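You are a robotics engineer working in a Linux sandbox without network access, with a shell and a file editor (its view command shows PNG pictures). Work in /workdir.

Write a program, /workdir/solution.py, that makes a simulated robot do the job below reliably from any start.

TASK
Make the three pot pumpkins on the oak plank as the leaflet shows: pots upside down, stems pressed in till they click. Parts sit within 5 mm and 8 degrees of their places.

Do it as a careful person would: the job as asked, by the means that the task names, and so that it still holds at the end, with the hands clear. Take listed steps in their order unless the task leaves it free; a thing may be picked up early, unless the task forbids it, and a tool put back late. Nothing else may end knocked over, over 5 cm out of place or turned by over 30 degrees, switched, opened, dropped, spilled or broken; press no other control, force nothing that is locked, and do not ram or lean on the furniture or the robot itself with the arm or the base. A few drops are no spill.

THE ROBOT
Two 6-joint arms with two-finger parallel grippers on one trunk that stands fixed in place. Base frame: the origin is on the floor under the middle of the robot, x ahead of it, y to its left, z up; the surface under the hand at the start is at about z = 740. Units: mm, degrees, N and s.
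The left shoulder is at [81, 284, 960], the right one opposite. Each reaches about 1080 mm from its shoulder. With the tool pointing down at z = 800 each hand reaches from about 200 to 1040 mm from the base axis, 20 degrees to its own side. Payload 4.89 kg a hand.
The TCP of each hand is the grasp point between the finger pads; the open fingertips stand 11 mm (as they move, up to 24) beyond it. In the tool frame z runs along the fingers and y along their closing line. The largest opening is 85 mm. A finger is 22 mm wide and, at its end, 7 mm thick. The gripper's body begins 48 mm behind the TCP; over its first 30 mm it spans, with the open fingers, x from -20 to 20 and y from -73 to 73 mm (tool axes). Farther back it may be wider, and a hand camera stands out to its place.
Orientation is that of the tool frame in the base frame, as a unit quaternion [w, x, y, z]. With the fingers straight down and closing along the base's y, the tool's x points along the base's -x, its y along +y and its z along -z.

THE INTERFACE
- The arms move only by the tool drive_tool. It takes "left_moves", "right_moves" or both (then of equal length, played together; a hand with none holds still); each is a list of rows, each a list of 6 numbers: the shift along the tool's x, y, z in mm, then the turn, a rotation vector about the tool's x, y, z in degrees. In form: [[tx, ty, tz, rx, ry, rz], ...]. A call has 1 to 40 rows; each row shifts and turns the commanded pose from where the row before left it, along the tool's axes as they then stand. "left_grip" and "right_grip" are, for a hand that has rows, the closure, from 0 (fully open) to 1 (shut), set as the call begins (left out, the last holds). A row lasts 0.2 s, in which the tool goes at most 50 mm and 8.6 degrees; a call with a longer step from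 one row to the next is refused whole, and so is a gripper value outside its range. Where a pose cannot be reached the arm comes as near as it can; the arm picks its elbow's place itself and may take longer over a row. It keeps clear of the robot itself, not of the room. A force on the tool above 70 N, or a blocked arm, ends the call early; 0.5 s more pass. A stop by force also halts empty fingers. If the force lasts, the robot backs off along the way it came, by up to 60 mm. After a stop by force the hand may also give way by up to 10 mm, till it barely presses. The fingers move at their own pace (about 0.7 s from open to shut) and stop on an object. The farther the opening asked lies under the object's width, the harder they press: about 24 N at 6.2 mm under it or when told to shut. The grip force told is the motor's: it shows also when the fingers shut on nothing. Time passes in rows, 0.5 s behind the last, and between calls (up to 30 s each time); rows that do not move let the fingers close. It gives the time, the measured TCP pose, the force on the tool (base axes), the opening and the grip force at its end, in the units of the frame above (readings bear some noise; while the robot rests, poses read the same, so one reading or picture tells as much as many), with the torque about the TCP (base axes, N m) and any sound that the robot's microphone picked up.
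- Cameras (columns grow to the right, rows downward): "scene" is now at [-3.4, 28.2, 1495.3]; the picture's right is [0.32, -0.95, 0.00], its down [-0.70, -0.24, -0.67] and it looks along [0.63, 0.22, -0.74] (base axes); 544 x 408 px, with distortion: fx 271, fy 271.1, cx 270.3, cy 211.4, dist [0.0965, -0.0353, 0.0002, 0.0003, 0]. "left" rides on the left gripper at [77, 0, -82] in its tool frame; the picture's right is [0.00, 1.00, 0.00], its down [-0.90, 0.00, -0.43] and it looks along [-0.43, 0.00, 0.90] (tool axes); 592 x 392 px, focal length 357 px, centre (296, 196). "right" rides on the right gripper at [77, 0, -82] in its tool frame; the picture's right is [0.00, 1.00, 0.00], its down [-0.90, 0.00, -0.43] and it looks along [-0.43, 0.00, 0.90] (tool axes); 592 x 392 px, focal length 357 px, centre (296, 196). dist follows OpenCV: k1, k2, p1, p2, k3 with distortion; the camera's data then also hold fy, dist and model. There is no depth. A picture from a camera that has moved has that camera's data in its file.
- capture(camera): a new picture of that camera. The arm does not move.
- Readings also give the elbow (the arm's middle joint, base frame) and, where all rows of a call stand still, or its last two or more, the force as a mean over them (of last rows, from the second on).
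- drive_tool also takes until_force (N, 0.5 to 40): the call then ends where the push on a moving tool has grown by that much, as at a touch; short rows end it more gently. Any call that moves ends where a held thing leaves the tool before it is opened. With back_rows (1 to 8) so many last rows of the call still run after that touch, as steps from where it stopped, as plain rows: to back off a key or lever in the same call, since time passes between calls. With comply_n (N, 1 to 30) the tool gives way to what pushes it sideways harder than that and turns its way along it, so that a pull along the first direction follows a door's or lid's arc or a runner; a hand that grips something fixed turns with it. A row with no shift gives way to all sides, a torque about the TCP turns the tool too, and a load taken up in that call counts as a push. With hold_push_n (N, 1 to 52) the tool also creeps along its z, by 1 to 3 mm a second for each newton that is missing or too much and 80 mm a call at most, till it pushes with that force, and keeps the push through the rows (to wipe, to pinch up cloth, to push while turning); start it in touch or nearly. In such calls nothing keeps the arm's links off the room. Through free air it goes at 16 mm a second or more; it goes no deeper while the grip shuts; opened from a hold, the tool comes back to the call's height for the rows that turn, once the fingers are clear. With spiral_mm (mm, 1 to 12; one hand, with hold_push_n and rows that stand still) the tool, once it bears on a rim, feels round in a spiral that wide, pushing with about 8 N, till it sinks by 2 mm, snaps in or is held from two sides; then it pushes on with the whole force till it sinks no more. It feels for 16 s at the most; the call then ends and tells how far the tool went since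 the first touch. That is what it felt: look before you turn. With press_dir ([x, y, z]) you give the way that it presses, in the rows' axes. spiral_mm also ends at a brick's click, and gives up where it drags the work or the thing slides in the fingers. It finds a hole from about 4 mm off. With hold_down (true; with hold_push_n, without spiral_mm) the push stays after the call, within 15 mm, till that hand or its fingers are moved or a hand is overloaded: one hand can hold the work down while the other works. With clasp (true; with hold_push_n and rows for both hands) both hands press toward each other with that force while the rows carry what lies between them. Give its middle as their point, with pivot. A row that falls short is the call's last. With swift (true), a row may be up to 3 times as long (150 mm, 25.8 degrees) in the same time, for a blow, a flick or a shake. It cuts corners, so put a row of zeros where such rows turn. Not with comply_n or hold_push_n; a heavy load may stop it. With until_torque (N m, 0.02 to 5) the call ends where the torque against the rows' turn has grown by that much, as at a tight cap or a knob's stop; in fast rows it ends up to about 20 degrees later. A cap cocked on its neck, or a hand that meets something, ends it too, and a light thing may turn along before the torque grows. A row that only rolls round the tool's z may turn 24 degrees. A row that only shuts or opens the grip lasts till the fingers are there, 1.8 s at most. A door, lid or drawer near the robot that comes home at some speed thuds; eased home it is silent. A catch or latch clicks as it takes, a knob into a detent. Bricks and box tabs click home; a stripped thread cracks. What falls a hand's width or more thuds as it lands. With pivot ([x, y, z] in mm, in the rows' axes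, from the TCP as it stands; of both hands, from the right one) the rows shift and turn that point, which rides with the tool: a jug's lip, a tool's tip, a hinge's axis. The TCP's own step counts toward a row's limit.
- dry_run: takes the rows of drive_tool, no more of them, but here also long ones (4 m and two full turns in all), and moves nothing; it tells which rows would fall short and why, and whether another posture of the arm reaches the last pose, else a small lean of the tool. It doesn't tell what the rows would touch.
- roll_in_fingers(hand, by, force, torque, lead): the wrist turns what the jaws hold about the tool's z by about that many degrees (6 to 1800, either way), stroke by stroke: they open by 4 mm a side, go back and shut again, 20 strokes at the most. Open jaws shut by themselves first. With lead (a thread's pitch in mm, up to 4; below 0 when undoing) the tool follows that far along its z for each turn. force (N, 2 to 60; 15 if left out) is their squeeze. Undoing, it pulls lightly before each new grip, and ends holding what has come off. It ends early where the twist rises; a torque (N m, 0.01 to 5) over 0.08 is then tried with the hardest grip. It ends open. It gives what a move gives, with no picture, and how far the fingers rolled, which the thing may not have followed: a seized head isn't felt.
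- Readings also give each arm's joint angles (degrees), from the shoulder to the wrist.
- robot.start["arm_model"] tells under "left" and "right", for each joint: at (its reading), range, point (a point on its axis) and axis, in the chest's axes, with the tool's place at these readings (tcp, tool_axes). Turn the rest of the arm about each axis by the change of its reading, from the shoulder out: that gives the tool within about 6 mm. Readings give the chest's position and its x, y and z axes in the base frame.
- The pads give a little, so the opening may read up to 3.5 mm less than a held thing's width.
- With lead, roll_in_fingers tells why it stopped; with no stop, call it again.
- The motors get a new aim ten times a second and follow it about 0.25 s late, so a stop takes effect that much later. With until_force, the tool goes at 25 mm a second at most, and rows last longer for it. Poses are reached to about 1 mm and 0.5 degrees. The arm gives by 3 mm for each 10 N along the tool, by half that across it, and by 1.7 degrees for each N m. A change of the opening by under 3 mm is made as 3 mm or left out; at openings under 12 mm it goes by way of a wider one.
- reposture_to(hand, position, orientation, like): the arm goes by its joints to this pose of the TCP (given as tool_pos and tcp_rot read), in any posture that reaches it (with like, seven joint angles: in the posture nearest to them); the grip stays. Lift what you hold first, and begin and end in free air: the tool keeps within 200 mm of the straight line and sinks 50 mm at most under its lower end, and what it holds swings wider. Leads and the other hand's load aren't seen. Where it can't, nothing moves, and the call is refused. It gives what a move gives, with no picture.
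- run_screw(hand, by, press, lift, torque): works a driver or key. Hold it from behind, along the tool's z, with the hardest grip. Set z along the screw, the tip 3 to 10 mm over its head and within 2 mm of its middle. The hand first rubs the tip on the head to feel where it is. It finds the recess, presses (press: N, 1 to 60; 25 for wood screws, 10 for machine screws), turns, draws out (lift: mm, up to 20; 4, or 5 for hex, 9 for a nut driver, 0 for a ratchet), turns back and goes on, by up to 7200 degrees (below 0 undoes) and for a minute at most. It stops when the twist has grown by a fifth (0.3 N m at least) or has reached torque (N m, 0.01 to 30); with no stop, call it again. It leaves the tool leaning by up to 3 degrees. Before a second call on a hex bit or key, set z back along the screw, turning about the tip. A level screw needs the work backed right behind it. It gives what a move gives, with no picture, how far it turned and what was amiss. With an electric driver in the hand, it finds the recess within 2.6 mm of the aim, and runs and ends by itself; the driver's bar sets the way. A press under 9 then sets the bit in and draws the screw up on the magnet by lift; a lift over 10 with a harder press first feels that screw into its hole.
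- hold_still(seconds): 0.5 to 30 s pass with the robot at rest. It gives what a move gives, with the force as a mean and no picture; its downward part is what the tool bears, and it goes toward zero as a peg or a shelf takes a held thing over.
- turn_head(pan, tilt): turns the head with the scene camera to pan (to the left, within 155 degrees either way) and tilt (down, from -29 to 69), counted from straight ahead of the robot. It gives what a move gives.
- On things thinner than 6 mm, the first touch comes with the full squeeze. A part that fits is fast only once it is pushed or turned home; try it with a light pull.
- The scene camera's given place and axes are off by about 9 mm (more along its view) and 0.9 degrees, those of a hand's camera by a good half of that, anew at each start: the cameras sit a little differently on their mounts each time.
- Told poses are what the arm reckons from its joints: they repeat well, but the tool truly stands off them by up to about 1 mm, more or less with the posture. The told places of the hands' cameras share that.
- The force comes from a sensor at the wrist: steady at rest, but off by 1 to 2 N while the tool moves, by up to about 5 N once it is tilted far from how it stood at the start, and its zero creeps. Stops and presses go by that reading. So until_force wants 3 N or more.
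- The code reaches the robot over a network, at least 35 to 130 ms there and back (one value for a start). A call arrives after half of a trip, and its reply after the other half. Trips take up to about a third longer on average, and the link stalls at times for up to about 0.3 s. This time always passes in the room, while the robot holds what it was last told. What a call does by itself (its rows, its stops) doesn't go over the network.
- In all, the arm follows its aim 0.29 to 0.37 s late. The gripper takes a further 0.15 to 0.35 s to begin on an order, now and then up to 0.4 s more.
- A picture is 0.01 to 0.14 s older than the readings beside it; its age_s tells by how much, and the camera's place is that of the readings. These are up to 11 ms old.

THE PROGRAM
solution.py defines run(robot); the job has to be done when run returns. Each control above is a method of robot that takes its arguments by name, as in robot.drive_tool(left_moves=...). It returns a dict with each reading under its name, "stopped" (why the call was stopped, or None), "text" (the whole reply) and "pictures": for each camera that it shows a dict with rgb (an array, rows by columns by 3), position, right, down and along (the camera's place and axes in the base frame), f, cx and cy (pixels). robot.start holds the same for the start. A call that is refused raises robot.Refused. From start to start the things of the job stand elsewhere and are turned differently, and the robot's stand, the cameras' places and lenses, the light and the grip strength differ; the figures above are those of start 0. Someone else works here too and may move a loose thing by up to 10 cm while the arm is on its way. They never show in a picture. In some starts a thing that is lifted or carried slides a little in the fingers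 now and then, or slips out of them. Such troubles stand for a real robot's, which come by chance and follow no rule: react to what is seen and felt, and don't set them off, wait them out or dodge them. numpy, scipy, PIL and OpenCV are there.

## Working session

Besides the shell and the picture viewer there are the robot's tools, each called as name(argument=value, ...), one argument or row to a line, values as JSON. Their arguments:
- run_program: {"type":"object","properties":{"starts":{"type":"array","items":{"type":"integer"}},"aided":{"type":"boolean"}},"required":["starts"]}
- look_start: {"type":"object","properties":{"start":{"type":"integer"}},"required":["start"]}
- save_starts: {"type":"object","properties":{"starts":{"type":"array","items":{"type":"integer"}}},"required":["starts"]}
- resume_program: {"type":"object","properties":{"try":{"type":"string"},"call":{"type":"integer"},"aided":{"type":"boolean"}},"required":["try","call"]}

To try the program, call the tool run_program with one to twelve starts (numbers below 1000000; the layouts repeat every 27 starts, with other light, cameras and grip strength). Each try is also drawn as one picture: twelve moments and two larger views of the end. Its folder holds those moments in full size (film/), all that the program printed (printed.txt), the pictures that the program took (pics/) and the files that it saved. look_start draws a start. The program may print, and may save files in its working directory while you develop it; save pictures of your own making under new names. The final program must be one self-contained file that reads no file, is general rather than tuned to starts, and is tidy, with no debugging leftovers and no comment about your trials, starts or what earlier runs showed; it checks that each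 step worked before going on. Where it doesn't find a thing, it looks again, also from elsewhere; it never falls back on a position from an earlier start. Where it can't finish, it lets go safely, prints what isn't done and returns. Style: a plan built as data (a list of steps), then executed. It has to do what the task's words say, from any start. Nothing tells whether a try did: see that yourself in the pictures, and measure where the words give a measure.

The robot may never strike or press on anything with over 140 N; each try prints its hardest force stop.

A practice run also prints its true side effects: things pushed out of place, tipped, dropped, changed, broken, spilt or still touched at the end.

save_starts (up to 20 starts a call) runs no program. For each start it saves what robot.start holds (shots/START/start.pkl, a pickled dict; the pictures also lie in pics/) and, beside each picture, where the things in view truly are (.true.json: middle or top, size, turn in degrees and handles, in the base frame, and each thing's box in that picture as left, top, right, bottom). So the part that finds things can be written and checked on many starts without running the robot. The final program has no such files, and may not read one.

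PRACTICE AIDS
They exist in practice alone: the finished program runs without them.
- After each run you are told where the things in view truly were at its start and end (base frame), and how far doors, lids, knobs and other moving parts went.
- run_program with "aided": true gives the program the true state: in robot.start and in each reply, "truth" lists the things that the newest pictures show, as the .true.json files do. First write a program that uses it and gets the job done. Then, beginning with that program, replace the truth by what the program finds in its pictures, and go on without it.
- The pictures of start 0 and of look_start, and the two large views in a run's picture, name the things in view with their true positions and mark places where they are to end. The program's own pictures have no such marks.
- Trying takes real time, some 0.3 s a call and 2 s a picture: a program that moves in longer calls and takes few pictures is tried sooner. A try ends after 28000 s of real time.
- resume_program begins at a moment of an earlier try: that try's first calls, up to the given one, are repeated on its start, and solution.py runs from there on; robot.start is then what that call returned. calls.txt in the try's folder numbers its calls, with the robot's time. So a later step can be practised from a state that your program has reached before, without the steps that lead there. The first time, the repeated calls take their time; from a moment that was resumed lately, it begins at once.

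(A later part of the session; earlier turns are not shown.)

View /workdir/pics/a.png

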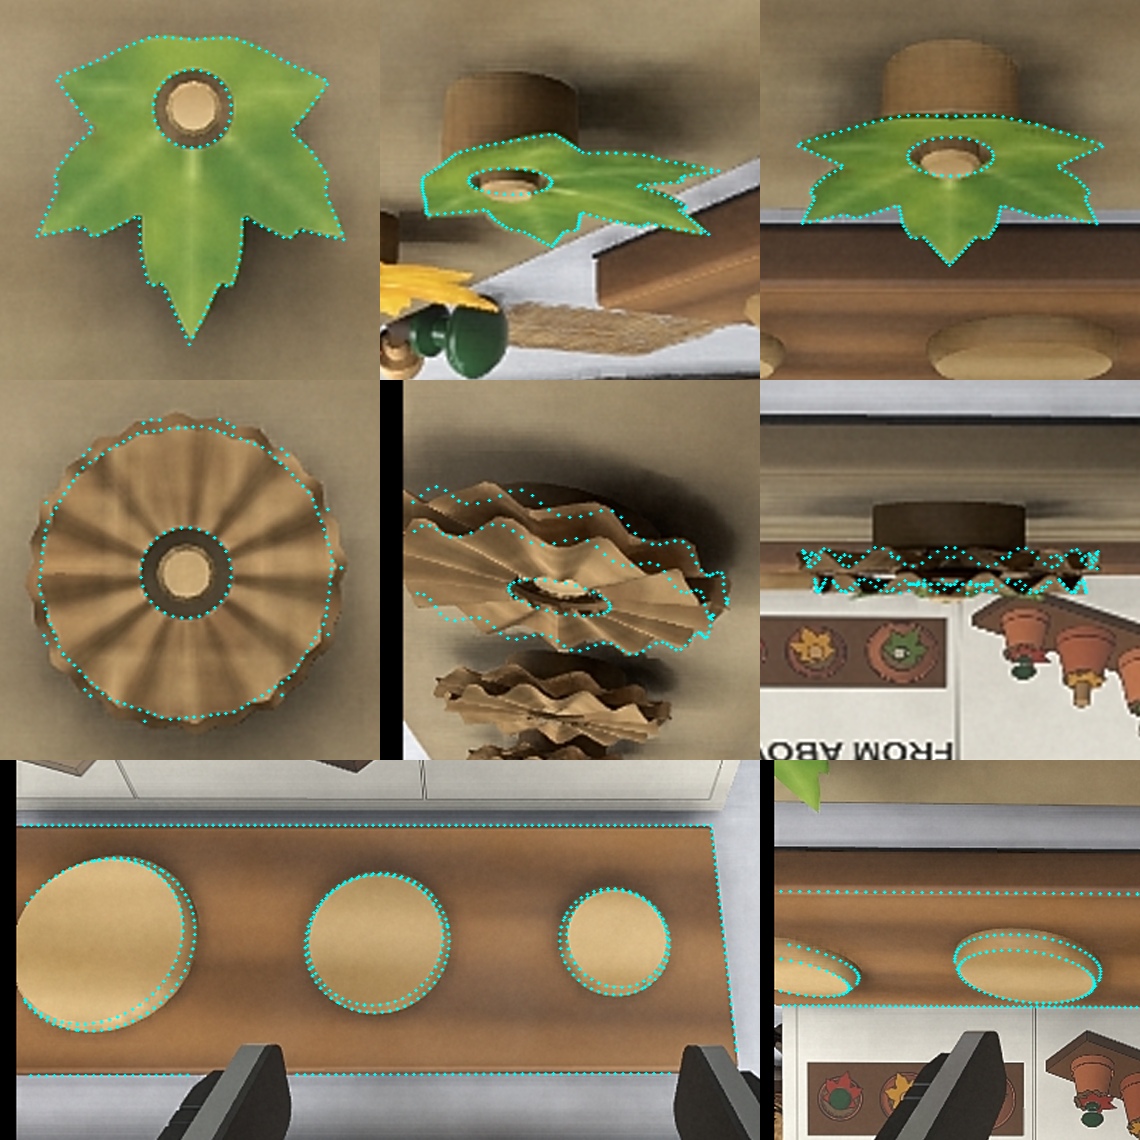

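```bash
cd /workdir; ls; ls dev; wc -l dev/*.py; cat dev/kin.py dev/p1_geo.py
```

```text
dev
pics
runs
shots
solution.py
start0
tab.py
base0.py
base1.py
e1.py
he.pkl
he.py
kin.py
leaf2.py
leaf_all.py
lib.py
meas.py
mont.py
p1_geo.py
p2a_hand.py
p3_fit.py
shapefit.py
t1.py
t2.py
t3.py
t4.py
   34 dev/base0.py
   53 dev/base1.py
   25 dev/e1.py
   45 dev/he.py
   51 dev/kin.py
   22 dev/leaf2.py
   18 dev/leaf_all.py
   43 dev/lib.py
   31 dev/meas.py
   19 dev/mont.py
  260 dev/p1_geo.py
   32 dev/p2a_hand.py
  116 dev/p3_fit.py
   43 dev/shapefit.py
   14 dev/t1.py
   10 dev/t2.py
   20 dev/t3.py
   33 dev/t4.py
  869 total
import numpy as np, cv2, time, pickle
from scipy.spatial.transform import Rotation
X,Y,Z=np.eye(3)
def unit(v):
    v=np.asarray(v,float); return v/np.maximum(np.linalg.norm(v,axis=-1,keepdims=True),1e-9)
def rot(axis,deg): return Rotation.from_rotvec(unit(axis)*np.radians(deg)).as_matrix()
def pose(p=(0,0,0),R=None):
    T=np.eye(4); T[:3,3]=p
    if R is not None: T[:3,:3]=R
    return T
inv=np.linalg.inv
DOWN=np.diag([-1.,1,-1])
def aim(az,tilt,roll=0): return rot(Z,az)@rot(Y,-tilt)@DOWN@rot(Z,roll)
class Kin:
    def __init__(s,model,chest,side):
        P=np.array(model['point']);A=np.array(model['axis'])
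        s.side=side; s.base=P[0]+chest
        n=A[1]
        flat=lambda v:np.linalg.norm(v-n*(v@n))
        s.upper=flat(P[3]-P[1]); s.fore=flat(P[4]-P[3]); s.offset=abs((P[6]-P[0])@n)
        s.wrist=abs((P[6]-P[5])@A[5]); s.tool=abs((model['tcp']-P[5])@A[6])
        s.range=np.delete(np.array(model['range']),2,0)
    def fk(s,q):
        q=np.radians(np.atleast_2d(q)); a=-s.side*q[:,0:1]; o=0*a
        er=np.hstack([np.cos(a),np.sin(a),o]); et=s.side*np.hstack([-np.sin(a),np.cos(a),o])
        u=q[:,1:2]; f=u+q[:,2:3]; t=q[:,3:4]-f
        elbow=s.base+s.upper*(np.sin(u)*er+np.cos(u)*Z)
        w1=elbow+s.fore*(np.sin(f)*er+np.cos(f)*Z)
        a6=np.cos(t)*er+np.sin(t)*Z; n=np.sin(t)*er-np.cos(t)*Z
        w2=w1-s.offset*et; w3=w2+s.wrist*a6
        z=np.sin(q[:,4:5])*n-np.cos(q[:,4:5])*et
        x=-np.cos(q[:,5:6])*a6-s.side*np.sin(q[:,5:6])*np.cross(a6,z)
        T=np.tile(np.eye(4),(len(q),1,1))
        T[:,:3,0]=x;T[:,:3,1]=np.cross(z,x);T[:,:3,2]=z;T[:,:3,3]=w3+s.tool*z
        return T,np.stack([elbow,w1,w2,w3],1)
    def ik(s,T):
        T=np.reshape(T,(-1,4,4)); x=T[:,:3,0]; z=T[:,:3,2]
        w3=T[:,:3,3]-s.tool*z-s.base
        with np.errstate(invalid='ignore'):
            a=np.arctan2(w3[:,1],w3[:,0])+s.side*np.arcsin(s.offset/np.hypot(w3[:,0],w3[:,1]))
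            er=np.stack([np.cos(a),np.sin(a),0*a],1); et=s.side*np.cross(Z,er)
            q5=np.arccos(-(z*et).sum(1)); t=np.arctan2((z*er).sum(1),-z[:,2])
            a6=np.cos(t)[:,None]*er+np.sin(t)[:,None]*Z
            r=(w3*er).sum(1)-s.wrist*np.cos(t); h=w3[:,2]-s.wrist*np.sin(t)
            q3=np.arccos((r*r+h*h-s.upper**2-s.fore**2)/(2*s.upper*s.fore))
            q2=np.arctan2(r,h)-np.arctan2(s.fore*np.sin(q3),s.upper+s.fore*np.cos(q3))
            q6=np.arctan2(-s.side*(x*np.cross(a6,z)).sum(1),-(x*a6).sum(1))
        return np.degrees(np.stack([-s.side*a,q2,q3,t+q2+q3,q5,q6],1))
def tool_pose(o,h):
    q=o[h+'_tcp_rot']; return pose(o[h+'_tool_pos'],Rotation.from_quat([*q[1:],q[0]]).as_matrix())
def cam_pose(p): return pose(p['position'],Rotation.from_matrix(np.array([p['right'],p['down'],p['along']]).T).as_matrix())
"""Builds the three pot pumpkins of the leaflet on the oak plank.

Every part is found by fitting its shape to the edges in the hand cameras'
pictures.  A planner picks the arm, the grasp and, where one grasp cannot turn
a part far enough, a place to set it down in between.  Units: mm, degrees, N.
"""
import itertools
from collections import namedtuple
from functools import lru_cache

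import cv2
import numpy as np
from scipy.ndimage import maximum_filter
from scipy.optimize import least_squares
from scipy.spatial.transform import Rotation

# ---------------------------------------------------------------- geometry

X, Y, Z = np.eye(3)
inv = np.linalg.inv
norm = np.linalg.norm


def unit(v):
    v = np.asarray(v, float)
    return v / np.maximum(norm(v, axis=-1, keepdims=True), 1e-9)


def shift(x=0.0, y=0.0, z=0.0):
    T = np.eye(4)
    T[:3, 3] = x, y, z
    return T


def pose(position, R):
    T = shift(*position)
    T[:3, :3] = R
    return T


def turn(axis, degrees):
    return pose((0, 0, 0), Rotation.from_rotvec(unit(axis) * degrees, degrees=True).as_matrix())


def twist(six):
    """The pose given by a shift and a rotation vector."""
    return pose(six[:3], Rotation.from_rotvec(six[3:], degrees=True).as_matrix())


def untwist(T):
    return np.r_[T[:3, 3], Rotation.from_matrix(T[:3, :3]).as_rotvec(degrees=True)]


def apply(T, points):
    return np.asarray(points) @ T[:3, :3].T + T[:3, 3]


def angle(a, b):
    return np.degrees(np.arccos(np.clip(unit(a) @ unit(b), -1, 1)))


def heading(v):
    return np.degrees(np.arctan2(v[1], v[0]))


def wrap(degrees, period=360):
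    return (degrees + period / 2) % period - period / 2


def ring(count):
    a = np.arange(count) * 2 * np.pi / count
    return np.c_[np.cos(a), np.sin(a), 0 * a]


def spaced(length, step):
    """Fractions that spread points evenly over a length."""
    count = max(1, round(length / step))
    return (np.arange(count)[:, None] + 0.5) / count


def straight(start, end, count):
    """Poses along a straight line, turning evenly."""
    step = untwist(inv(start) @ end)
    return np.array([start @ twist(step * t) for t in np.linspace(0, 1, count + 1)])


# ------------------------------------------------------------------ shapes
# A shape gives the signed distance of points from it and, for an eye, points
# on the edges that a picture may show, with the edges' directions.

class Field:
    """Signed distance from a plane polygon."""
    SCALE = 4

    def __init__(self, polygon):
        self.low = polygon.min(0) - 20
        self.size = np.ceil((polygon.max(0) + 20 - self.low) * self.SCALE).astype(int)
        inside = np.zeros(self.size[::-1], np.uint8)
        cv2.fillPoly(inside, [np.int32((polygon - self.low) * self.SCALE * 16)], 1, shift=4)
        self.grid = (cv2.distanceTransform(1 - inside, cv2.DIST_L2, 5)
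                     - cv2.distanceTransform(inside, cv2.DIST_L2, 5)) / self.SCALE

    def __call__(self, u, v):
        u, v = (u - self.low[0]) * self.SCALE, (v - self.low[1]) * self.SCALE
        i, j = np.clip(u, 0, self.size[0] - 1), np.clip(v, 0, self.size[1] - 1)
        return self.grid[(j + 0.5).astype(int), (i + 0.5).astype(int)] + np.hypot(u - i, v - j) / self.SCALE


class Lathe:
    """A solid turned about z from (radius, z) corners, anticlockwise; its axis may bend toward x."""

    def __init__(self, profile, creases=(), bend=None):
        self.profile = np.array(profile, float)
        self.creases = creases
        self.bend = np.array(bend or [(0, 0)], float).T
        outline = self.profile
        if outline[0, 0] == 0:
            outline = np.r_[outline, outline[::-1] * (-1, 1)]
        self.field = Field(outline)
        radius, top = self.profile.max(0)
        self.box = np.array([(-radius, -radius, self.profile[:, 1].min()), (radius, radius, top)])
        self.sides = np.roll(self.profile, -1, 0) - self.profile
        self.normals = unit(self.sides[:, ::-1] * (1, -1))

    def bent(self, points):
        return points + np.interp(points[:, 2], *self.bend)[:, None] * X

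    def distance(self, p):
        return self.field(np.hypot(p[..., 0] - np.interp(p[..., 2], *self.bend), p[..., 1]), p[..., 2])

    def skin(self, step):
        return self.bent(np.vstack([r * ring(max(8, int(2 * np.pi * r / step))) + z * Z
                                    for corner, side in zip(self.profile, self.sides) if corner[0] > 0
                                    for r, z in corner + side * (spaced(norm(side), step) - spaced(norm(side), step)[0])]))

    def edges(self, eye, step):
        points, ways = [], []
        out = unit(eye * (1, 1, 0))
        for i, ((r, z), side, (nr, nz)) in enumerate(zip(self.profile, self.sides, self.normals)):
            if r == 0:
                continue
            cosine = (nr * r - nz * (eye[2] - z)) / (nr * (eye @ out) + 1e-9)
            if nr > 0.05 and abs(cosine) < 1:
                along = (r, z) + side * spaced(norm(side), step)
                for sign in (-1, 1):
                    radial = cosine * out + sign * np.sqrt(1 - cosine ** 2) * np.cross(Z, out)
                    points.append(along[:, :1] * radial + along[:, 1:] * Z)
                    ways.append(np.tile(unit(side[0] * radial + side[1] * Z), (len(along), 1)))
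            before = self.normals[i - 1]
            if before[0] * nz - before[1] * nr > 0:
                radial = ring(max(10, int(2 * np.pi * r / step)))
                faces = [n[0] * (radial @ eye - r) + n[1] * (eye[2] - z) > 0 for n in (before, (nr, nz))]
                shown = faces[0] | faces[1] if i in self.creases else faces[0] ^ faces[1]
                points.append(r * radial[shown] + z * Z)
                ways.append(np.cross(Z, radial[shown]))
        return self.bent(np.vstack(points)), np.vstack(ways)


class Wires:
    """A solid whose edges are fixed closed lines."""

    def __init__(self, loops):
        self.loops = [np.array(loop, float) for loop in loops]
        every = np.vstack(self.loops)
        self.box = np.array([every.min(0), every.max(0)])
        self.sampled = {}

    def edges(self, eye, step):
        if step not in self.sampled:
            points, ways = [], []
            for loop in self.loops:
                sides = np.roll(loop, -1, 0) - loop
                ends = np.cumsum(norm(sides, axis=1))
                at = spaced(ends[-1], step)[:, 0] * ends[-1]
                i = np.searchsorted(ends, at)
                ways.append(unit(sides[i]))
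                points.append(loop[i] + sides[i] - (ends[i] - at)[:, None] * ways[-1])
            self.sampled[step] = np.vstack(points), np.vstack(ways)
        return self.sampled[step]

    def skin(self, step):
        return self.edges(Z, step)[0]


class Sheet(Wires):
    """A flat part with a hole at its origin; it lies between two heights, its outline is the first loop."""

    def __init__(self, loops, hole, low, high):
        super().__init__([*loops, hole[0] * ring(40) + hole[1] * Z])
        self.field, self.hole, self.low, self.high = Field(self.loops[0][:, :2]), hole[0], low, high
        self.box[0, 2] = 0

    def distance(self, p):
        across = np.maximum(self.field(p[..., 0], p[..., 1]), self.hole - np.hypot(p[..., 0], p[..., 1]))
        upward = np.maximum(self.low - p[..., 2], p[..., 2] - self.high)
        return np.hypot(np.maximum(across, 0), np.maximum(upward, 0)) + np.minimum(np.maximum(across, upward), 0)


class Block(Wires):
    """A box between two corners, with round holes (x, y, radius) marked on its top."""

    def __init__(self, low, high, holes=()):
        corners = [(low[0], low[1]), (high[0], low[1]), (high[0], high[1]), (low[0], high[1])]
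        super().__init__([[(x, y, high[2]) for x, y in corners]]
                         + [r * ring(40) + (x, y, high[2]) for x, y, r in holes])
        self.box = np.array([low, high], float)
        self.holes = holes

    def distance(self, p):
        d = np.maximum(self.box[0] - p, p - self.box[1])
        d = norm(np.maximum(d, 0), axis=-1) + np.minimum(d.max(-1), 0)
        for x, y, r in self.holes:
            d = np.maximum(d, r - np.hypot(p[..., 0] - x, p[..., 1] - y))
        return d

    def skin(self, step):
        axes = [np.linspace(a, b, int(np.ceil((b - a) / step)) + 1) for a, b in self.box.T]
        grid = np.stack(np.meshgrid(*axes), -1).reshape(-1, 3)
        return grid[((grid == self.box[0]) | (grid == self.box[1])).any(1)]


class Group:
    """Shapes fixed to one another, each at its offset."""

    def __init__(self, members):
        self.members = [(shape, np.array(offset, float)) for shape, offset in members]
        corners = np.vstack([shape.box + offset for shape, offset in self.members])
        self.box = np.array([corners.min(0), corners.max(0)])

    def distance(self, p):
        return nearest([(shape, shift(*offset)) for shape, offset in self.members], p)

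    def edges(self, eye, step):
        found = [(shape.edges(eye - offset, step), offset) for shape, offset in self.members]
        return np.vstack([e[0] + offset for e, offset in found]), np.vstack([e[1] for e, _ in found])

    def skin(self, step):
        return np.vstack([shape.skin(step) + offset for shape, offset in self.members])


FAR = 25.0


def nearest(solids, points):
    """Signed distance, up to FAR, of points from the nearest of some (shape, pose) pairs."""
    flat = points.reshape(-1, 3)
    best = np.full(len(flat), FAR)
    if len(flat) == 0:
        return best.reshape(points.shape[:-1])
    low, high = flat.min(0), flat.max(0)
    for shape, T in solids:
        middle, half = apply(T, shape.box.mean(0)), abs(T[:3, :3]) @ (np.ptp(shape.box, axis=0) / 2) + FAR
        if (middle + half < low).any() or (middle - half > high).any():
            continue
        near = np.flatnonzero(abs(flat[:, 2] - middle[2]) < half[2])
        near = near[(abs(flat[near, :2] - middle[:2]) < half[:2]).all(1)]
        if len(near):
            best[near] = np.minimum(best[near], shape.distance((flat[near] - T[:3, 3]) @ T[:3, :3]))
    return best.reshape(points.shape[:-1])
```

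```bash
cd /workdir; cat dev/p2a_hand.py dev/p3_fit.py dev/base1.py
```

```text
# ---------------------------------------------------------------- the hand

MOUNT = pose((76.85, 0, -81.45), np.array([Y, unit((-0.9034, 0, -0.4288)), unit((-0.4288, 0, 0.9034))]).T)
WIDEST = 85.0
PAD_WIDTH, PAD_LENGTH = 22.0, 37.5


def fingertip(gap):
    """How far the fingertips stand beyond the TCP; they swing forward as they close."""
    return np.sqrt(57.15 ** 2 - (gap / 2 - 5.4) ** 2) - 32.4


def mirrored(*boxes):
    return [(Block((-x, low, back), (x, high, front)), (0, 0, 0))
            for x, inner, outer, back, front in boxes for low, high in ((inner, outer), (-outer, -inner))]


@lru_cache(maxsize=None)
def fingers(gap):
    """Pads, their backs, the knuckles and the links, at an opening."""
    y, tip = gap / 2, fingertip(gap)
    return Group(mirrored((11, y, y + 7.5, tip - PAD_LENGTH, tip), (8, y + 7, y + 14, tip - 40, tip - 7),
                          (19.5, y, y + 17, tip - 56, tip - 39), (14, y + 12, y + 31, tip - 62, tip - 42),
                          (19.5, 0.5 * y, max(y + 30, 60), -100, tip - 54)))


PALM = Group([(Block((-16, -30, -62), (16, 30, -48)), (0, 0, 0)), (Block((-20, -45, -92), (20, 45, -60)), (0, 0, 0)),
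              (Lathe([(0, -145), (39, -145), (39, -88), (0, -88)]), (0, 0, 0)),
              (Lathe([(0, -300), (42, -300), (42, -145), (0, -145)]), (0, 0, 0)),
              (Block((64, -21, -112), (101, 21, -76)), (0, 0, 0)), (Block((36, -6, -120), (70, 6, -92)), (0, 0, 0)),
              (Block((-53, -18, -118), (-28, 18, -78)), (0, 0, 0))])

# ------------------------------------------------------------------ vision

def sample(image, pixels):
    flat = pixels.reshape(-1, 2).astype(np.float32)
    padded = np.r_[flat, np.zeros((-len(flat) % 1024, 2), np.float32)].reshape(-1, 1024, 2)
    values = cv2.remap(image, padded, None, cv2.INTER_LINEAR, borderMode=cv2.BORDER_REPLICATE)
    return values.reshape(-1, *image.shape[2:])[:len(flat)].reshape(pixels.shape[:-1] + image.shape[2:])


class View:
    """A picture of a hand camera, with the tool's pose and opening when it was taken."""
    EDGE_WEIGHTS = np.float32([[0.3, 0.5, 0.2], [0.9, -0.9, 0], [0.35, 0.35, -0.7]])

    def __init__(self, picture, camera, gap):
        axes = Rotation.from_matrix(np.array([picture[k] for k in ("right", "down", "along")]).T)
        self.told = pose(picture["position"], axes.as_matrix())
        self.tool = self.told @ inv(MOUNT)
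        self.camera, self.gap, self.rgb = camera, gap, picture["rgb"]
        self.focal, self.centre = picture["f"], np.array([picture["cx"], picture["cy"]]) - 0.5
        self.smooth = cv2.GaussianBlur(np.float32(self.rgb), (0, 0), 0.7)
        self.channels = cv2.transform(self.smooth, self.EDGE_WEIGHTS)

    @property
    def pose(self):
        return self.told @ self.camera.correction

    def project(self, points):
        local = apply(inv(self.pose), points)
        return local[..., :2] / np.maximum(local[..., 2:], 1) * self.focal + self.centre

    def rays(self, pixels):
        return unit(np.c_[(pixels - self.centre) / self.focal, np.ones(len(pixels))])

    def covers(self, pixels, border=4):
        return ((pixels > border) & (pixels < 2 * self.centre - border)).all(-1)

    def sees(self, points, solids=()):
        """Which points lie in the picture, hidden neither by the fingers nor by the solids."""
        seen = self.covers(self.project(points))
        way = self.pose[:3, 3] - points[seen]
        steps = np.cumsum(np.linspace(1.2, 3.5, 50))[:, None, None]
        free = nearest(solids, points[seen] + steps * unit(way)).min(0, initial=FAR) > -0.45
        steps = np.linspace(50, 140, 31)[:, None, None]
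        near_lens = self.pose[:3, 3] - np.minimum(steps, norm(way, axis=1)[:, None]) * unit(way)
        seen[seen] = free & (nearest([(fingers(round(self.gap)), self.tool)], near_lens).min(0, initial=FAR) > 1.0)
        return seen

    def outline(self, shape, T, solids, step):
        """Visible edge points of a posed shape, their pixels and the edges' normals in the picture."""
        points, ways = shape.edges(apply(inv(T), self.pose[:3, 3]), step)
        points, ways = apply(T, points), ways @ T[:3, :3].T
        seen = self.sees(points, [(shape, T), *solids])
        points, ways = points[seen], ways[seen]
        pixels = self.project(points)
        return points, pixels, unit(self.project(points + ways * 0.1) - pixels)[:, ::-1] * (1, -1)

    def contrast(self, pixels, normals, reach):
        """Relative change of colour across edges, every half pixel within reach of them."""
        offsets = np.arange(-reach - 1, reach + 1.25, 0.5)
        lines = pixels[:, None] + offsets[:, None] * normals[:, None]
        aside = 1.2 * normals[:, None, ::-1] * (1, -1)
        colours = sum(sample(self.channels, lines + k * aside) for k in (-1, 0, 1)) / 3
        change = norm(colours[:, 4:] - colours[:, :-4], axis=-1)
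        light = cv2.blur(colours[:, 2:-2, 0], (13, 1))
        return offsets[2:-2], change, change / (light + 30)

    def match(self, pixels, normals, spread):
        """For each model edge the offset of the likeliest edge in the picture, and its strength."""
        offsets, change, relative = self.contrast(pixels, normals, int(2.5 * spread) + 2)
        left, middle, right = change[:, :-2], change[:, 1:-1], change[:, 2:]
        strength = relative[:, 1:-1] / (relative[:, 1:-1] + 0.07)
        merit = ((middle >= left) & (middle > right)) * strength * np.exp(-0.5 * (offsets[1:-1] / spread) ** 2)
        best = np.arange(len(pixels)), merit.argmax(1)
        fine = 0.25 * (right[best] - left[best]) / np.maximum(2 * middle[best] - left[best] - right[best], 1e-6)
        return offsets[1:-1][best[1]] + np.clip(fine, -0.25, 0.25), strength[best] * (merit[best] > 0.02)


Fit = namedtuple("Fit", "pose support points spread")


def fit(shape, guess, views, doubt, solids=(), frame=np.eye(3), reach=4.0):
    """Moves a shape till its edges meet those in the views.

    doubt: how far (mm) and how turned (degrees) the guess may be along the axes of frame;
    reach: how many pixels off the edges are looked for at first.
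    """
    middle = apply(guess, shape.box.mean(0))
    about = pose(middle, frame)
    step = float(np.clip(round(norm(np.ptp(shape.box, axis=0)) / 45), 1.5, 6))
    doubt, six, T = np.array(doubt, float), np.zeros(6), guess
    for spread in np.maximum(reach * 0.72 ** np.arange(8), 1.2):
        rows, gaps, strengths = [], [], []
        for view in views:
            points, pixels, normals = view.outline(shape, T, solids, step)
            if len(points) < 6:
                continue
            arm = points - apply(T, shape.box.mean(0))
            motions = [np.tile(axis, (len(points), 1)) for axis in frame.T]
            motions += [np.radians(np.cross(axis, arm)) for axis in frame.T]
            rows.append(np.array([((view.project(points + 0.1 * m) - pixels) * normals).sum(1) * 10 for m in motions]).T)
            gap, strength = view.match(pixels, normals, spread)
            gaps.append(gap)
            strengths.append(strength)
        if not rows:
            return Fit(guess, 0.0, 0, doubt)
        J, gap, strength = np.vstack(rows), np.hstack(gaps), np.hstack(strengths)
        move = np.zeros(6)
        for _ in range(4):
            weight = 0.5 * strength ** 2 / (1 + ((gap - J @ move) / (0.6 * spread)) ** 2)
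            information = J.T @ (weight[:, None] * J) + np.diag(doubt ** -2)
            move = np.linalg.solve(information, J.T @ (weight * gap) - six / doubt ** 2)
        six += move
        T = about @ twist(six) @ inv(about) @ guess
    support = np.mean(strength * np.exp(-0.5 * (gap - J @ move) ** 2))
    return Fit(T, float(support), len(gap), np.sqrt(np.diag(inv(information))))

_log=open('log.txt','w')
import builtins
def print(*a): builtins.print(*a,file=_log,flush=True)
MOUNT=pose([76.85,0,-81.45],np.array([[0,1,0],unit([-0.9034,0,-0.4288]),unit([-0.4288,0,0.9034])]).T)
def rows_of(Ts):
    rows=[]
    for a,b in zip(Ts[:-1],Ts[1:]):
        d=inv(a)@b; rows.append([*map(float,d[:3,3]),*map(float,Rotation.from_matrix(d[:3,:3]).as_rotvec(degrees=True))])
    return rows
def thin(Ts,step=48,ang=8.3):
    d=inv(Ts[:-1])@Ts[1:]
    c=np.maximum(np.linalg.norm(d[:,:3,3],axis=1)/step,np.degrees(Rotation.from_matrix(d[:,:3,:3]).magnitude())/ang)
    out=[0];acc=0
    for i,ci in enumerate(c):
        if acc+ci>1: out.append(i);acc=0
        acc+=ci
    return Ts[out+[len(Ts)-1]]
def line(A,B,n):
    t=np.linspace(0,1,n+1); T=np.tile(np.eye(4),(n+1,1,1))
    rv=Rotation.from_matrix(A[:3,:3].T@B[:3,:3]).as_rotvec()
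    T[:,:3,:3]=A[:3,:3]@Rotation.from_rotvec(t[:,None]*rv).as_matrix(); T[:,:3,3]=A[:3,3]+t[:,None]*(B[:3,3]-A[:3,3])
    return T
class B:
    def __init__(s,robot):
        s.r=robot; s.o=robot.start; s.n=0
        s.k={h:Kin(s.o['arm_model'][h],np.array(s.o['chest position']),sd) for h,sd in (('left',1),('right',-1))}
    def T(s,h): return tool_pose(s.o,h)
    def drive(s,h,rows,grip=None,tag='',**k):
        for i in range(0,len(rows),40):
            a={h+'_moves':rows[i:i+40]}
            if grip is not None: a[h+'_grip']=grip
            t=time.time()
            s.o=o=s.r.drive_tool(**a,**k)
            extra=[l for l in o['text'].split('\n') if not l.startswith(('left','right','clock','chest','head'))]
            print(tag,h,len(rows),o[h+'_tool_pos'],o['stopped'],np.delete(o[h+'_joint angles'],2),'F',o[h+'_contact_force'],o[h+'_wrist_torque'],'gap',o[h+'_finger_gap'],o[h+'_grasp_force'],round(time.time()-t,2),o['clock'],extra)
            if o['stopped']: break
        return s.o
    def lin(s,h,T,step=48,**k):
        return s.drive(h,rows_of(thin(line(s.T(h),T,400),step)),tag=f'lin {np.round(T[:3,3],1)}',**k)
    def jnt(s,h,T,**k):
        K=s.k[h]; q0=K.ik(s.T(h))[0]; q1=K.ik(T)[0]
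        assert np.all(q1>K.range[:,0]) and np.all(q1<K.range[:,1]),q1
        Ts=K.fk(q0+np.linspace(0,1,600)[:,None]*(q1-q0))[0]
        return s.drive(h,rows_of(thin(Ts)),tag=f'jnt {np.round(T[:3,3],1)}',**k)
    def grip(s,h,gap): return s.drive(h,[[0]*6],grip=float(np.clip(1-gap/85,0,1)),tag=f'grip {gap}')
    def cap(s,c,name=None):
        t=time.time();o=s.r.capture(camera=c); s.n+=1; o['state']={k:v for k,v in s.o.items() if k not in ('pictures','truth')}
        pickle.dump(o,open(f'cap{s.n:02d}{name or ""}.pkl','wb')); print('cap',s.n,round(time.time()-t,2))
        return o
    def truth(s,o,name): return [t for t in o['truth'] if name in t['name']]
def look_at(P,az,tilt,roll,dist):
    R=aim(az,tilt,roll); C=pose([0,0,0],R)@MOUNT
    return pose(np.array(P)-dist*C[:3,2]-C[:3,3],R)
```

```bash
cd /workdir; cat dev/lib.py dev/shapefit.py dev/he.py dev/e1.py; ls runs; ls shots/0 shots/0/pics
```

```text
import glob,pickle,time,os
from PIL import Image, ImageDraw
for _f in PARTS_: exec(compile(open(f'/workdir/dev/{_f}.py').read(),_f,'exec'),globals())
np.set_printoptions(precision=2,suppress=True,linewidth=170)
HE=pickle.load(open('/workdir/dev/he.pkl','rb'))
class Cam0:
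    def __init__(s,x,cast=(0,0)): s.correction=twist(x[:6]); s.cast=np.float32(cast)
def loadv(run,n,start=0):
    o=pickle.load(open(glob.glob(f'runs/{run}_start{start}/cap{n:02d}*.pkl')[0],'rb')); h,p=list(o['pictures'].items())[0]
    return View(p,Cam0(HE[start,h]),o['state'][h+'_finger_gap'] if 'state' in o else 85)
def overlay(v,items,size=420,pad=15,solids=(),step=1.5):
    px=[v.outline(s,T,solids,step)[1] for s,T in items]; a=np.vstack(px)
    if len(a)==0: a=np.array([[0,0],[592,392.]])
    c=(a.min(0)+a.max(0))/2; k=size/(np.ptp(a,axis=0).max()+2*pad)
    M=np.array([[k,0,size/2-k*c[0]],[0,k,size/2-k*c[1]]])
    im=cv2.warpAffine(v.rgb,M,(size,size),flags=cv2.INTER_CUBIC)
    for p in a: cv2.circle(im,tuple(np.int32((p*k+M[:,2])*16)),18,(0,255,255),-1,cv2.LINE_AA,4)
    return im
def sheet(ims,cols,out='pics/a.png'):
    w=max(m.shape[1] for m in ims);h=max(m.shape[0] for m in ims)
    W=np.zeros((h*((len(ims)+cols-1)//cols),w*cols,3),np.uint8)
    for i,m in enumerate(ims): W[i//cols*h:i//cols*h+m.shape[0],i%cols*w:i%cols*w+m.shape[1]]=m
    Image.fromarray(W).save(out)
def rect(v,O,U,V,u0,u1,v0,v1,s,grid=5):
    u,w=np.meshgrid(u0+(np.arange((u1-u0)*s)+.5)/s,v1-(np.arange((v1-v0)*s)+.5)/s)
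    q=v.project(np.array(O)+u[...,None]*unit(U)+w[...,None]*unit(V)).astype('f')
    im=Image.fromarray(cv2.remap(v.rgb,q[...,0],q[...,1],cv2.INTER_CUBIC)); d=ImageDraw.Draw(im)
    for a in range(int(np.ceil(u0/grid))*grid,u1,grid):
        for b in range(int(np.ceil(v0/grid))*grid,v1+1,grid):
            x,y=(a-u0)*s,(v1-b)*s; r=1 if (a%(2*grid) or b%(2*grid)) else 3
            d.line([x-r,y,x+r,y],fill=(0,255,255)); d.line([x,y-r,x,y+r],fill=(0,255,255))
        if a%(2*grid)==0: d.text(((a-u0)*s+2,2),str(a),fill=(255,0,255))
    for b in range(int(np.ceil(v0/(2*grid)))*2*grid,v1,2*grid): d.text((2,(v1-b)*s),str(b),fill=(255,0,255))
    return np.array(im)
def boxes_on(v,group,T):
    im=cv2.resize(v.rgb,None,fx=2,fy=2,interpolation=cv2.INTER_CUBIC)
    im=np.uint8(255*(im/255.)**.6)
    for s,o in group.members:
        c=np.array(list(itertools.product(*s.box.T)))+o; p=v.project(apply(T,c))*2+.5
        for i in range(8):
            for b in (1,2,4):
                if not i&b: cv2.line(im,tuple(np.int32(p[i]*16)),tuple(np.int32(p[i|b]*16)),(255,0,0),1,cv2.LINE_AA,4)
    return im
PARTS_=['p1_geo','p2a_hand','p3_fit']; exec(open('dev/lib.py').read())
from scipy.spatial import cKDTree
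def shapefit(make,par,inst,doubt,step=1.5,its=4,psig=1.0,solids=(),reach=4):
    """inst: list of [pose, views]"""
    par=np.array(par,float); p0=par.copy()
    for it in range(its):
        S=make(par); obs=[]
        for I in inst:
            f=fit(S,I[0],I[1],doubt,solids,reach=reach if it==0 else 2); I[0]=f.pose
            for v in I[1]:
                P,px,n=v.outline(S,I[0],solids,step)
                if len(P)<5: continue
                g,s=v.match(px,n,2.0 if it<2 else 1.2); ok=s>.3
                obs.append((inst.index(I) if False else [k for k,J in enumerate(inst) if J is I][0],v,P[ok],px[ok]+g[ok,None]*n[ok],n[ok],s[ok]))
        def res(x):
            S=make(x[:len(par)]); out=[(x[:len(par)]-p0)/psig]
            Ts=[]
            for k,I in enumerate(inst):
                d=x[len(par)+6*k:len(par)+6*k+6]; A=shift(*I[0][:3,3]); Ts.append(A@twist(d)@inv(A)@I[0]); out.append(d/np.array(doubt))
            for k,v,P,px,n,s in obs:
                T=Ts[k]; Q,W=S.edges(apply(inv(T),v.pose[:3,3]),.6); Q=apply(T,Q);W=W@T[:3,:3].T
                i=cKDTree(Q).query(P)[1]; q=v.project(Q[i]); nn=unit(v.project(Q[i]+.1*W[i])-q)[:,::-1]*(1,-1)
                nn*=np.sign((nn*n).sum(1))[:,None]
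                out.append(s*((px-q)*nn).sum(1))
            return np.hstack(out)
        x=np.r_[par,np.zeros(6*len(inst))]
        for _ in range(2):
            r=res(x); J=np.array([(res(x+.05*e)-res(x-.05*e))/.1 for e in np.eye(len(x))]).T
            J=np.clip(J,-6,6); w=1/(1+(r/.7)**2); w[:len(x)]=1
            x=x-np.linalg.solve(J.T@(w[:,None]*J),J.T@(w*r))
        par=x[:len(par)]
        for k,I in enumerate(inst):
            A=shift(*I[0][:3,3]); I[0]=A@twist(x[len(par)+6*k:len(par)+6*k+6])@inv(A)@I[0]
    print('par',par.round(2).tolist(),'med',np.median(abs(r[len(x):])).round(2),'support',round(f.support,2))
    for I in inst: print('  pose',I[0][:3,3],'x',I[0][:3,0],'z',I[0][:3,2])
    return make(par)
L=lambda n:loadv('008',n)
def V7(s,h):
    out=[]
    for n in range(1,26):
        o=pickle.load(open(f'runs/007_start{s}/cap{n:02d}.pkl','rb'))
        if h in o['pictures'] and o['pictures'][h]['along'][2]<-.5 and o['pictures'][h]['position'][2]<1075: out.append(loadv('007',n,s))
    return out
import sys,glob; sys.path.insert(0,'dev')
from kin import *
from scipy.optimize import least_squares
np.set_printoptions(precision=2,suppress=True,linewidth=160)
def delta(x): return pose(x[:3],Rotation.from_rotvec(x[3:6],degrees=True).as_matrix())
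def calib(run,h,fitf=False):
    V=[]
    for f in sorted(glob.glob(f'{run}/cap*.pkl')):
        o=pickle.load(open(f,'rb'))
        if h in o['pictures']:
            C=cam_pose(o['pictures'][h])
            if C[2,3]<1080 and C[2,2]<-.5: V.append((o,C))
    M=np.array([inv(tool_pose(o['state'],h))@C for o,C in V])
    print('mount',M[:,:3,3].mean(0),M[:,:3,3].std(0),len(V))
    sift=cv2.SIFT_create(contrastThreshold=0.015); F=[]
    for o,C in V:
        g=cv2.cvtColor(o['pictures'][h]['rgb'],cv2.COLOR_RGB2GRAY); g=cv2.resize(g,None,fx=2,fy=2,interpolation=cv2.INTER_CUBIC)
        k,d=sift.detectAndCompute(g,None); F.append(((np.array([p.pt for p in k])-.25-.5)/2+.5,d))
    pairs=[]
    for i in range(len(V)):
        for j in range(i):
            m=[a for a,b in cv2.BFMatcher().knnMatch(F[i][1],F[j][1],k=2) if a.distance<.75*b.distance]
            pairs+=[(i,j,*F[i][0][a.queryIdx],*F[j][0][a.trainIdx]) for a in m]
    P=np.array(pairs); I=P[:,0].astype(int);J=P[:,1].astype(int); Cs=np.array([C for o,C in V])
    def res(x,full=False):
        f=357.2+(x[6] if fitf else 0)
        C=Cs@delta(x)
        a=unit(np.einsum('nij,nj->ni',C[I,:3,:3],np.c_[(P[:,2:4]-[296,196])/f,np.ones(len(P))]))
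        b=unit(np.einsum('nij,nj->ni',C[J,:3,:3],np.c_[(P[:,4:6]-[296,196])/f,np.ones(len(P))]))
        n=np.cross(a,b); t=C[J,:3,3]-C[I,:3,3]; nn=np.linalg.norm(n,axis=1)
        e=(t*n).sum(1)/nn
        if full:
            s=(np.cross(t,b)*n).sum(1)/nn**2; return e,C[I,:3,3]+s[:,None]*a,nn
        return e
    x=np.zeros(7)
    for th in (12,3,1.5):
        e,Q,nn=res(x,True); ok=(abs(e)<th)&(Q[:,2]>725)&(Q[:,2]<900)&(nn>.12)
        r=least_squares(lambda x:res(x)[ok],x,loss='soft_l1',f_scale=.3); x=r.x
    print(run,h,ok.sum(),x,np.median(abs(r.fun)).round(3))
    return x
if __name__=='__main__':
    out={}
    for s in (0,2,20,25):
        for h in ('left','right'): out[s,h]=calib(f'runs/007_start{s}',h); calib(f'runs/007_start{s}',h,True)
    pickle.dump(out,open('dev/he.pkl','wb'))
def run(robot):
    b=B(robot)
    def view(h,P,az,tilt,roll,d,name,up=70):
        T=look_at(P,az,tilt,roll,d); U=pose(T[:3,3]+[0,0,up],T[:3,:3])
        q=b.k[h].ik([T,U])
        if not (np.all(q>b.k[h].range[:,0]+3) and np.all(q<b.k[h].range[:,1]-3)): print('skip',name,q[0].round()); return
        b.jnt(h,U); b.lin(h,T); b.cap(h,name); b.lin(h,U)
    b.jnt('right',pose([550,-450,1050],DOWN))
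    for y,n in ((566,'L'),(456,'M'),(359,'S')):
        view('left',[674,y,765],0,55,0,230,'pot'+n,up=90)
        view('left',[674,y,820],0,-25,0,210,'pot'+n,up=40)
    view('left',[721,146,766],0,-25,0,150,'leaf')
    view('left',[721,146,760],-60,45,0,175,'leaf')
    view('left',[721,146,750],0,35,0,165,'leaf')
    view('left',[625,146,761],0,-25,0,150,'collar')
    view('left',[625,146,735],0,55,0,180,'collar')
    view('left',[848,225,765],-10,40,180,220,'plank')
    view('left',[848,125,765],0,40,180,220,'plank')
    view('left',[848,225,745],0,35,0,200,'plank')
    view('left',[848,125,745],0,35,0,200,'plank')
    b.jnt('left',pose([550,450,1050],DOWN))
    for P,n in (([788,-131,751],'cork'),([782,-67,752],'knob'),([629,-156,758],'birch'),([672,-124,771],'rack')):
        view('right',P,0,-25,0,160,n,up=40)
        view('right',P,80,20,0,170,n,up=40)
        view('right',P,20,20,0,170,n,up=40)
002_start1
004_start0
005_start0
006_start0
006_start20
007_start0
007_start2
007_start20
007_start25
008_start0
shots/0:
pics
start.pkl

shots/0/pics:
000_left.json
000_left.png
000_left.true.json
000_right.json
000_right.png
000_right.true.json
000_scene.json
000_scene.png
000_scene.true.json
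```

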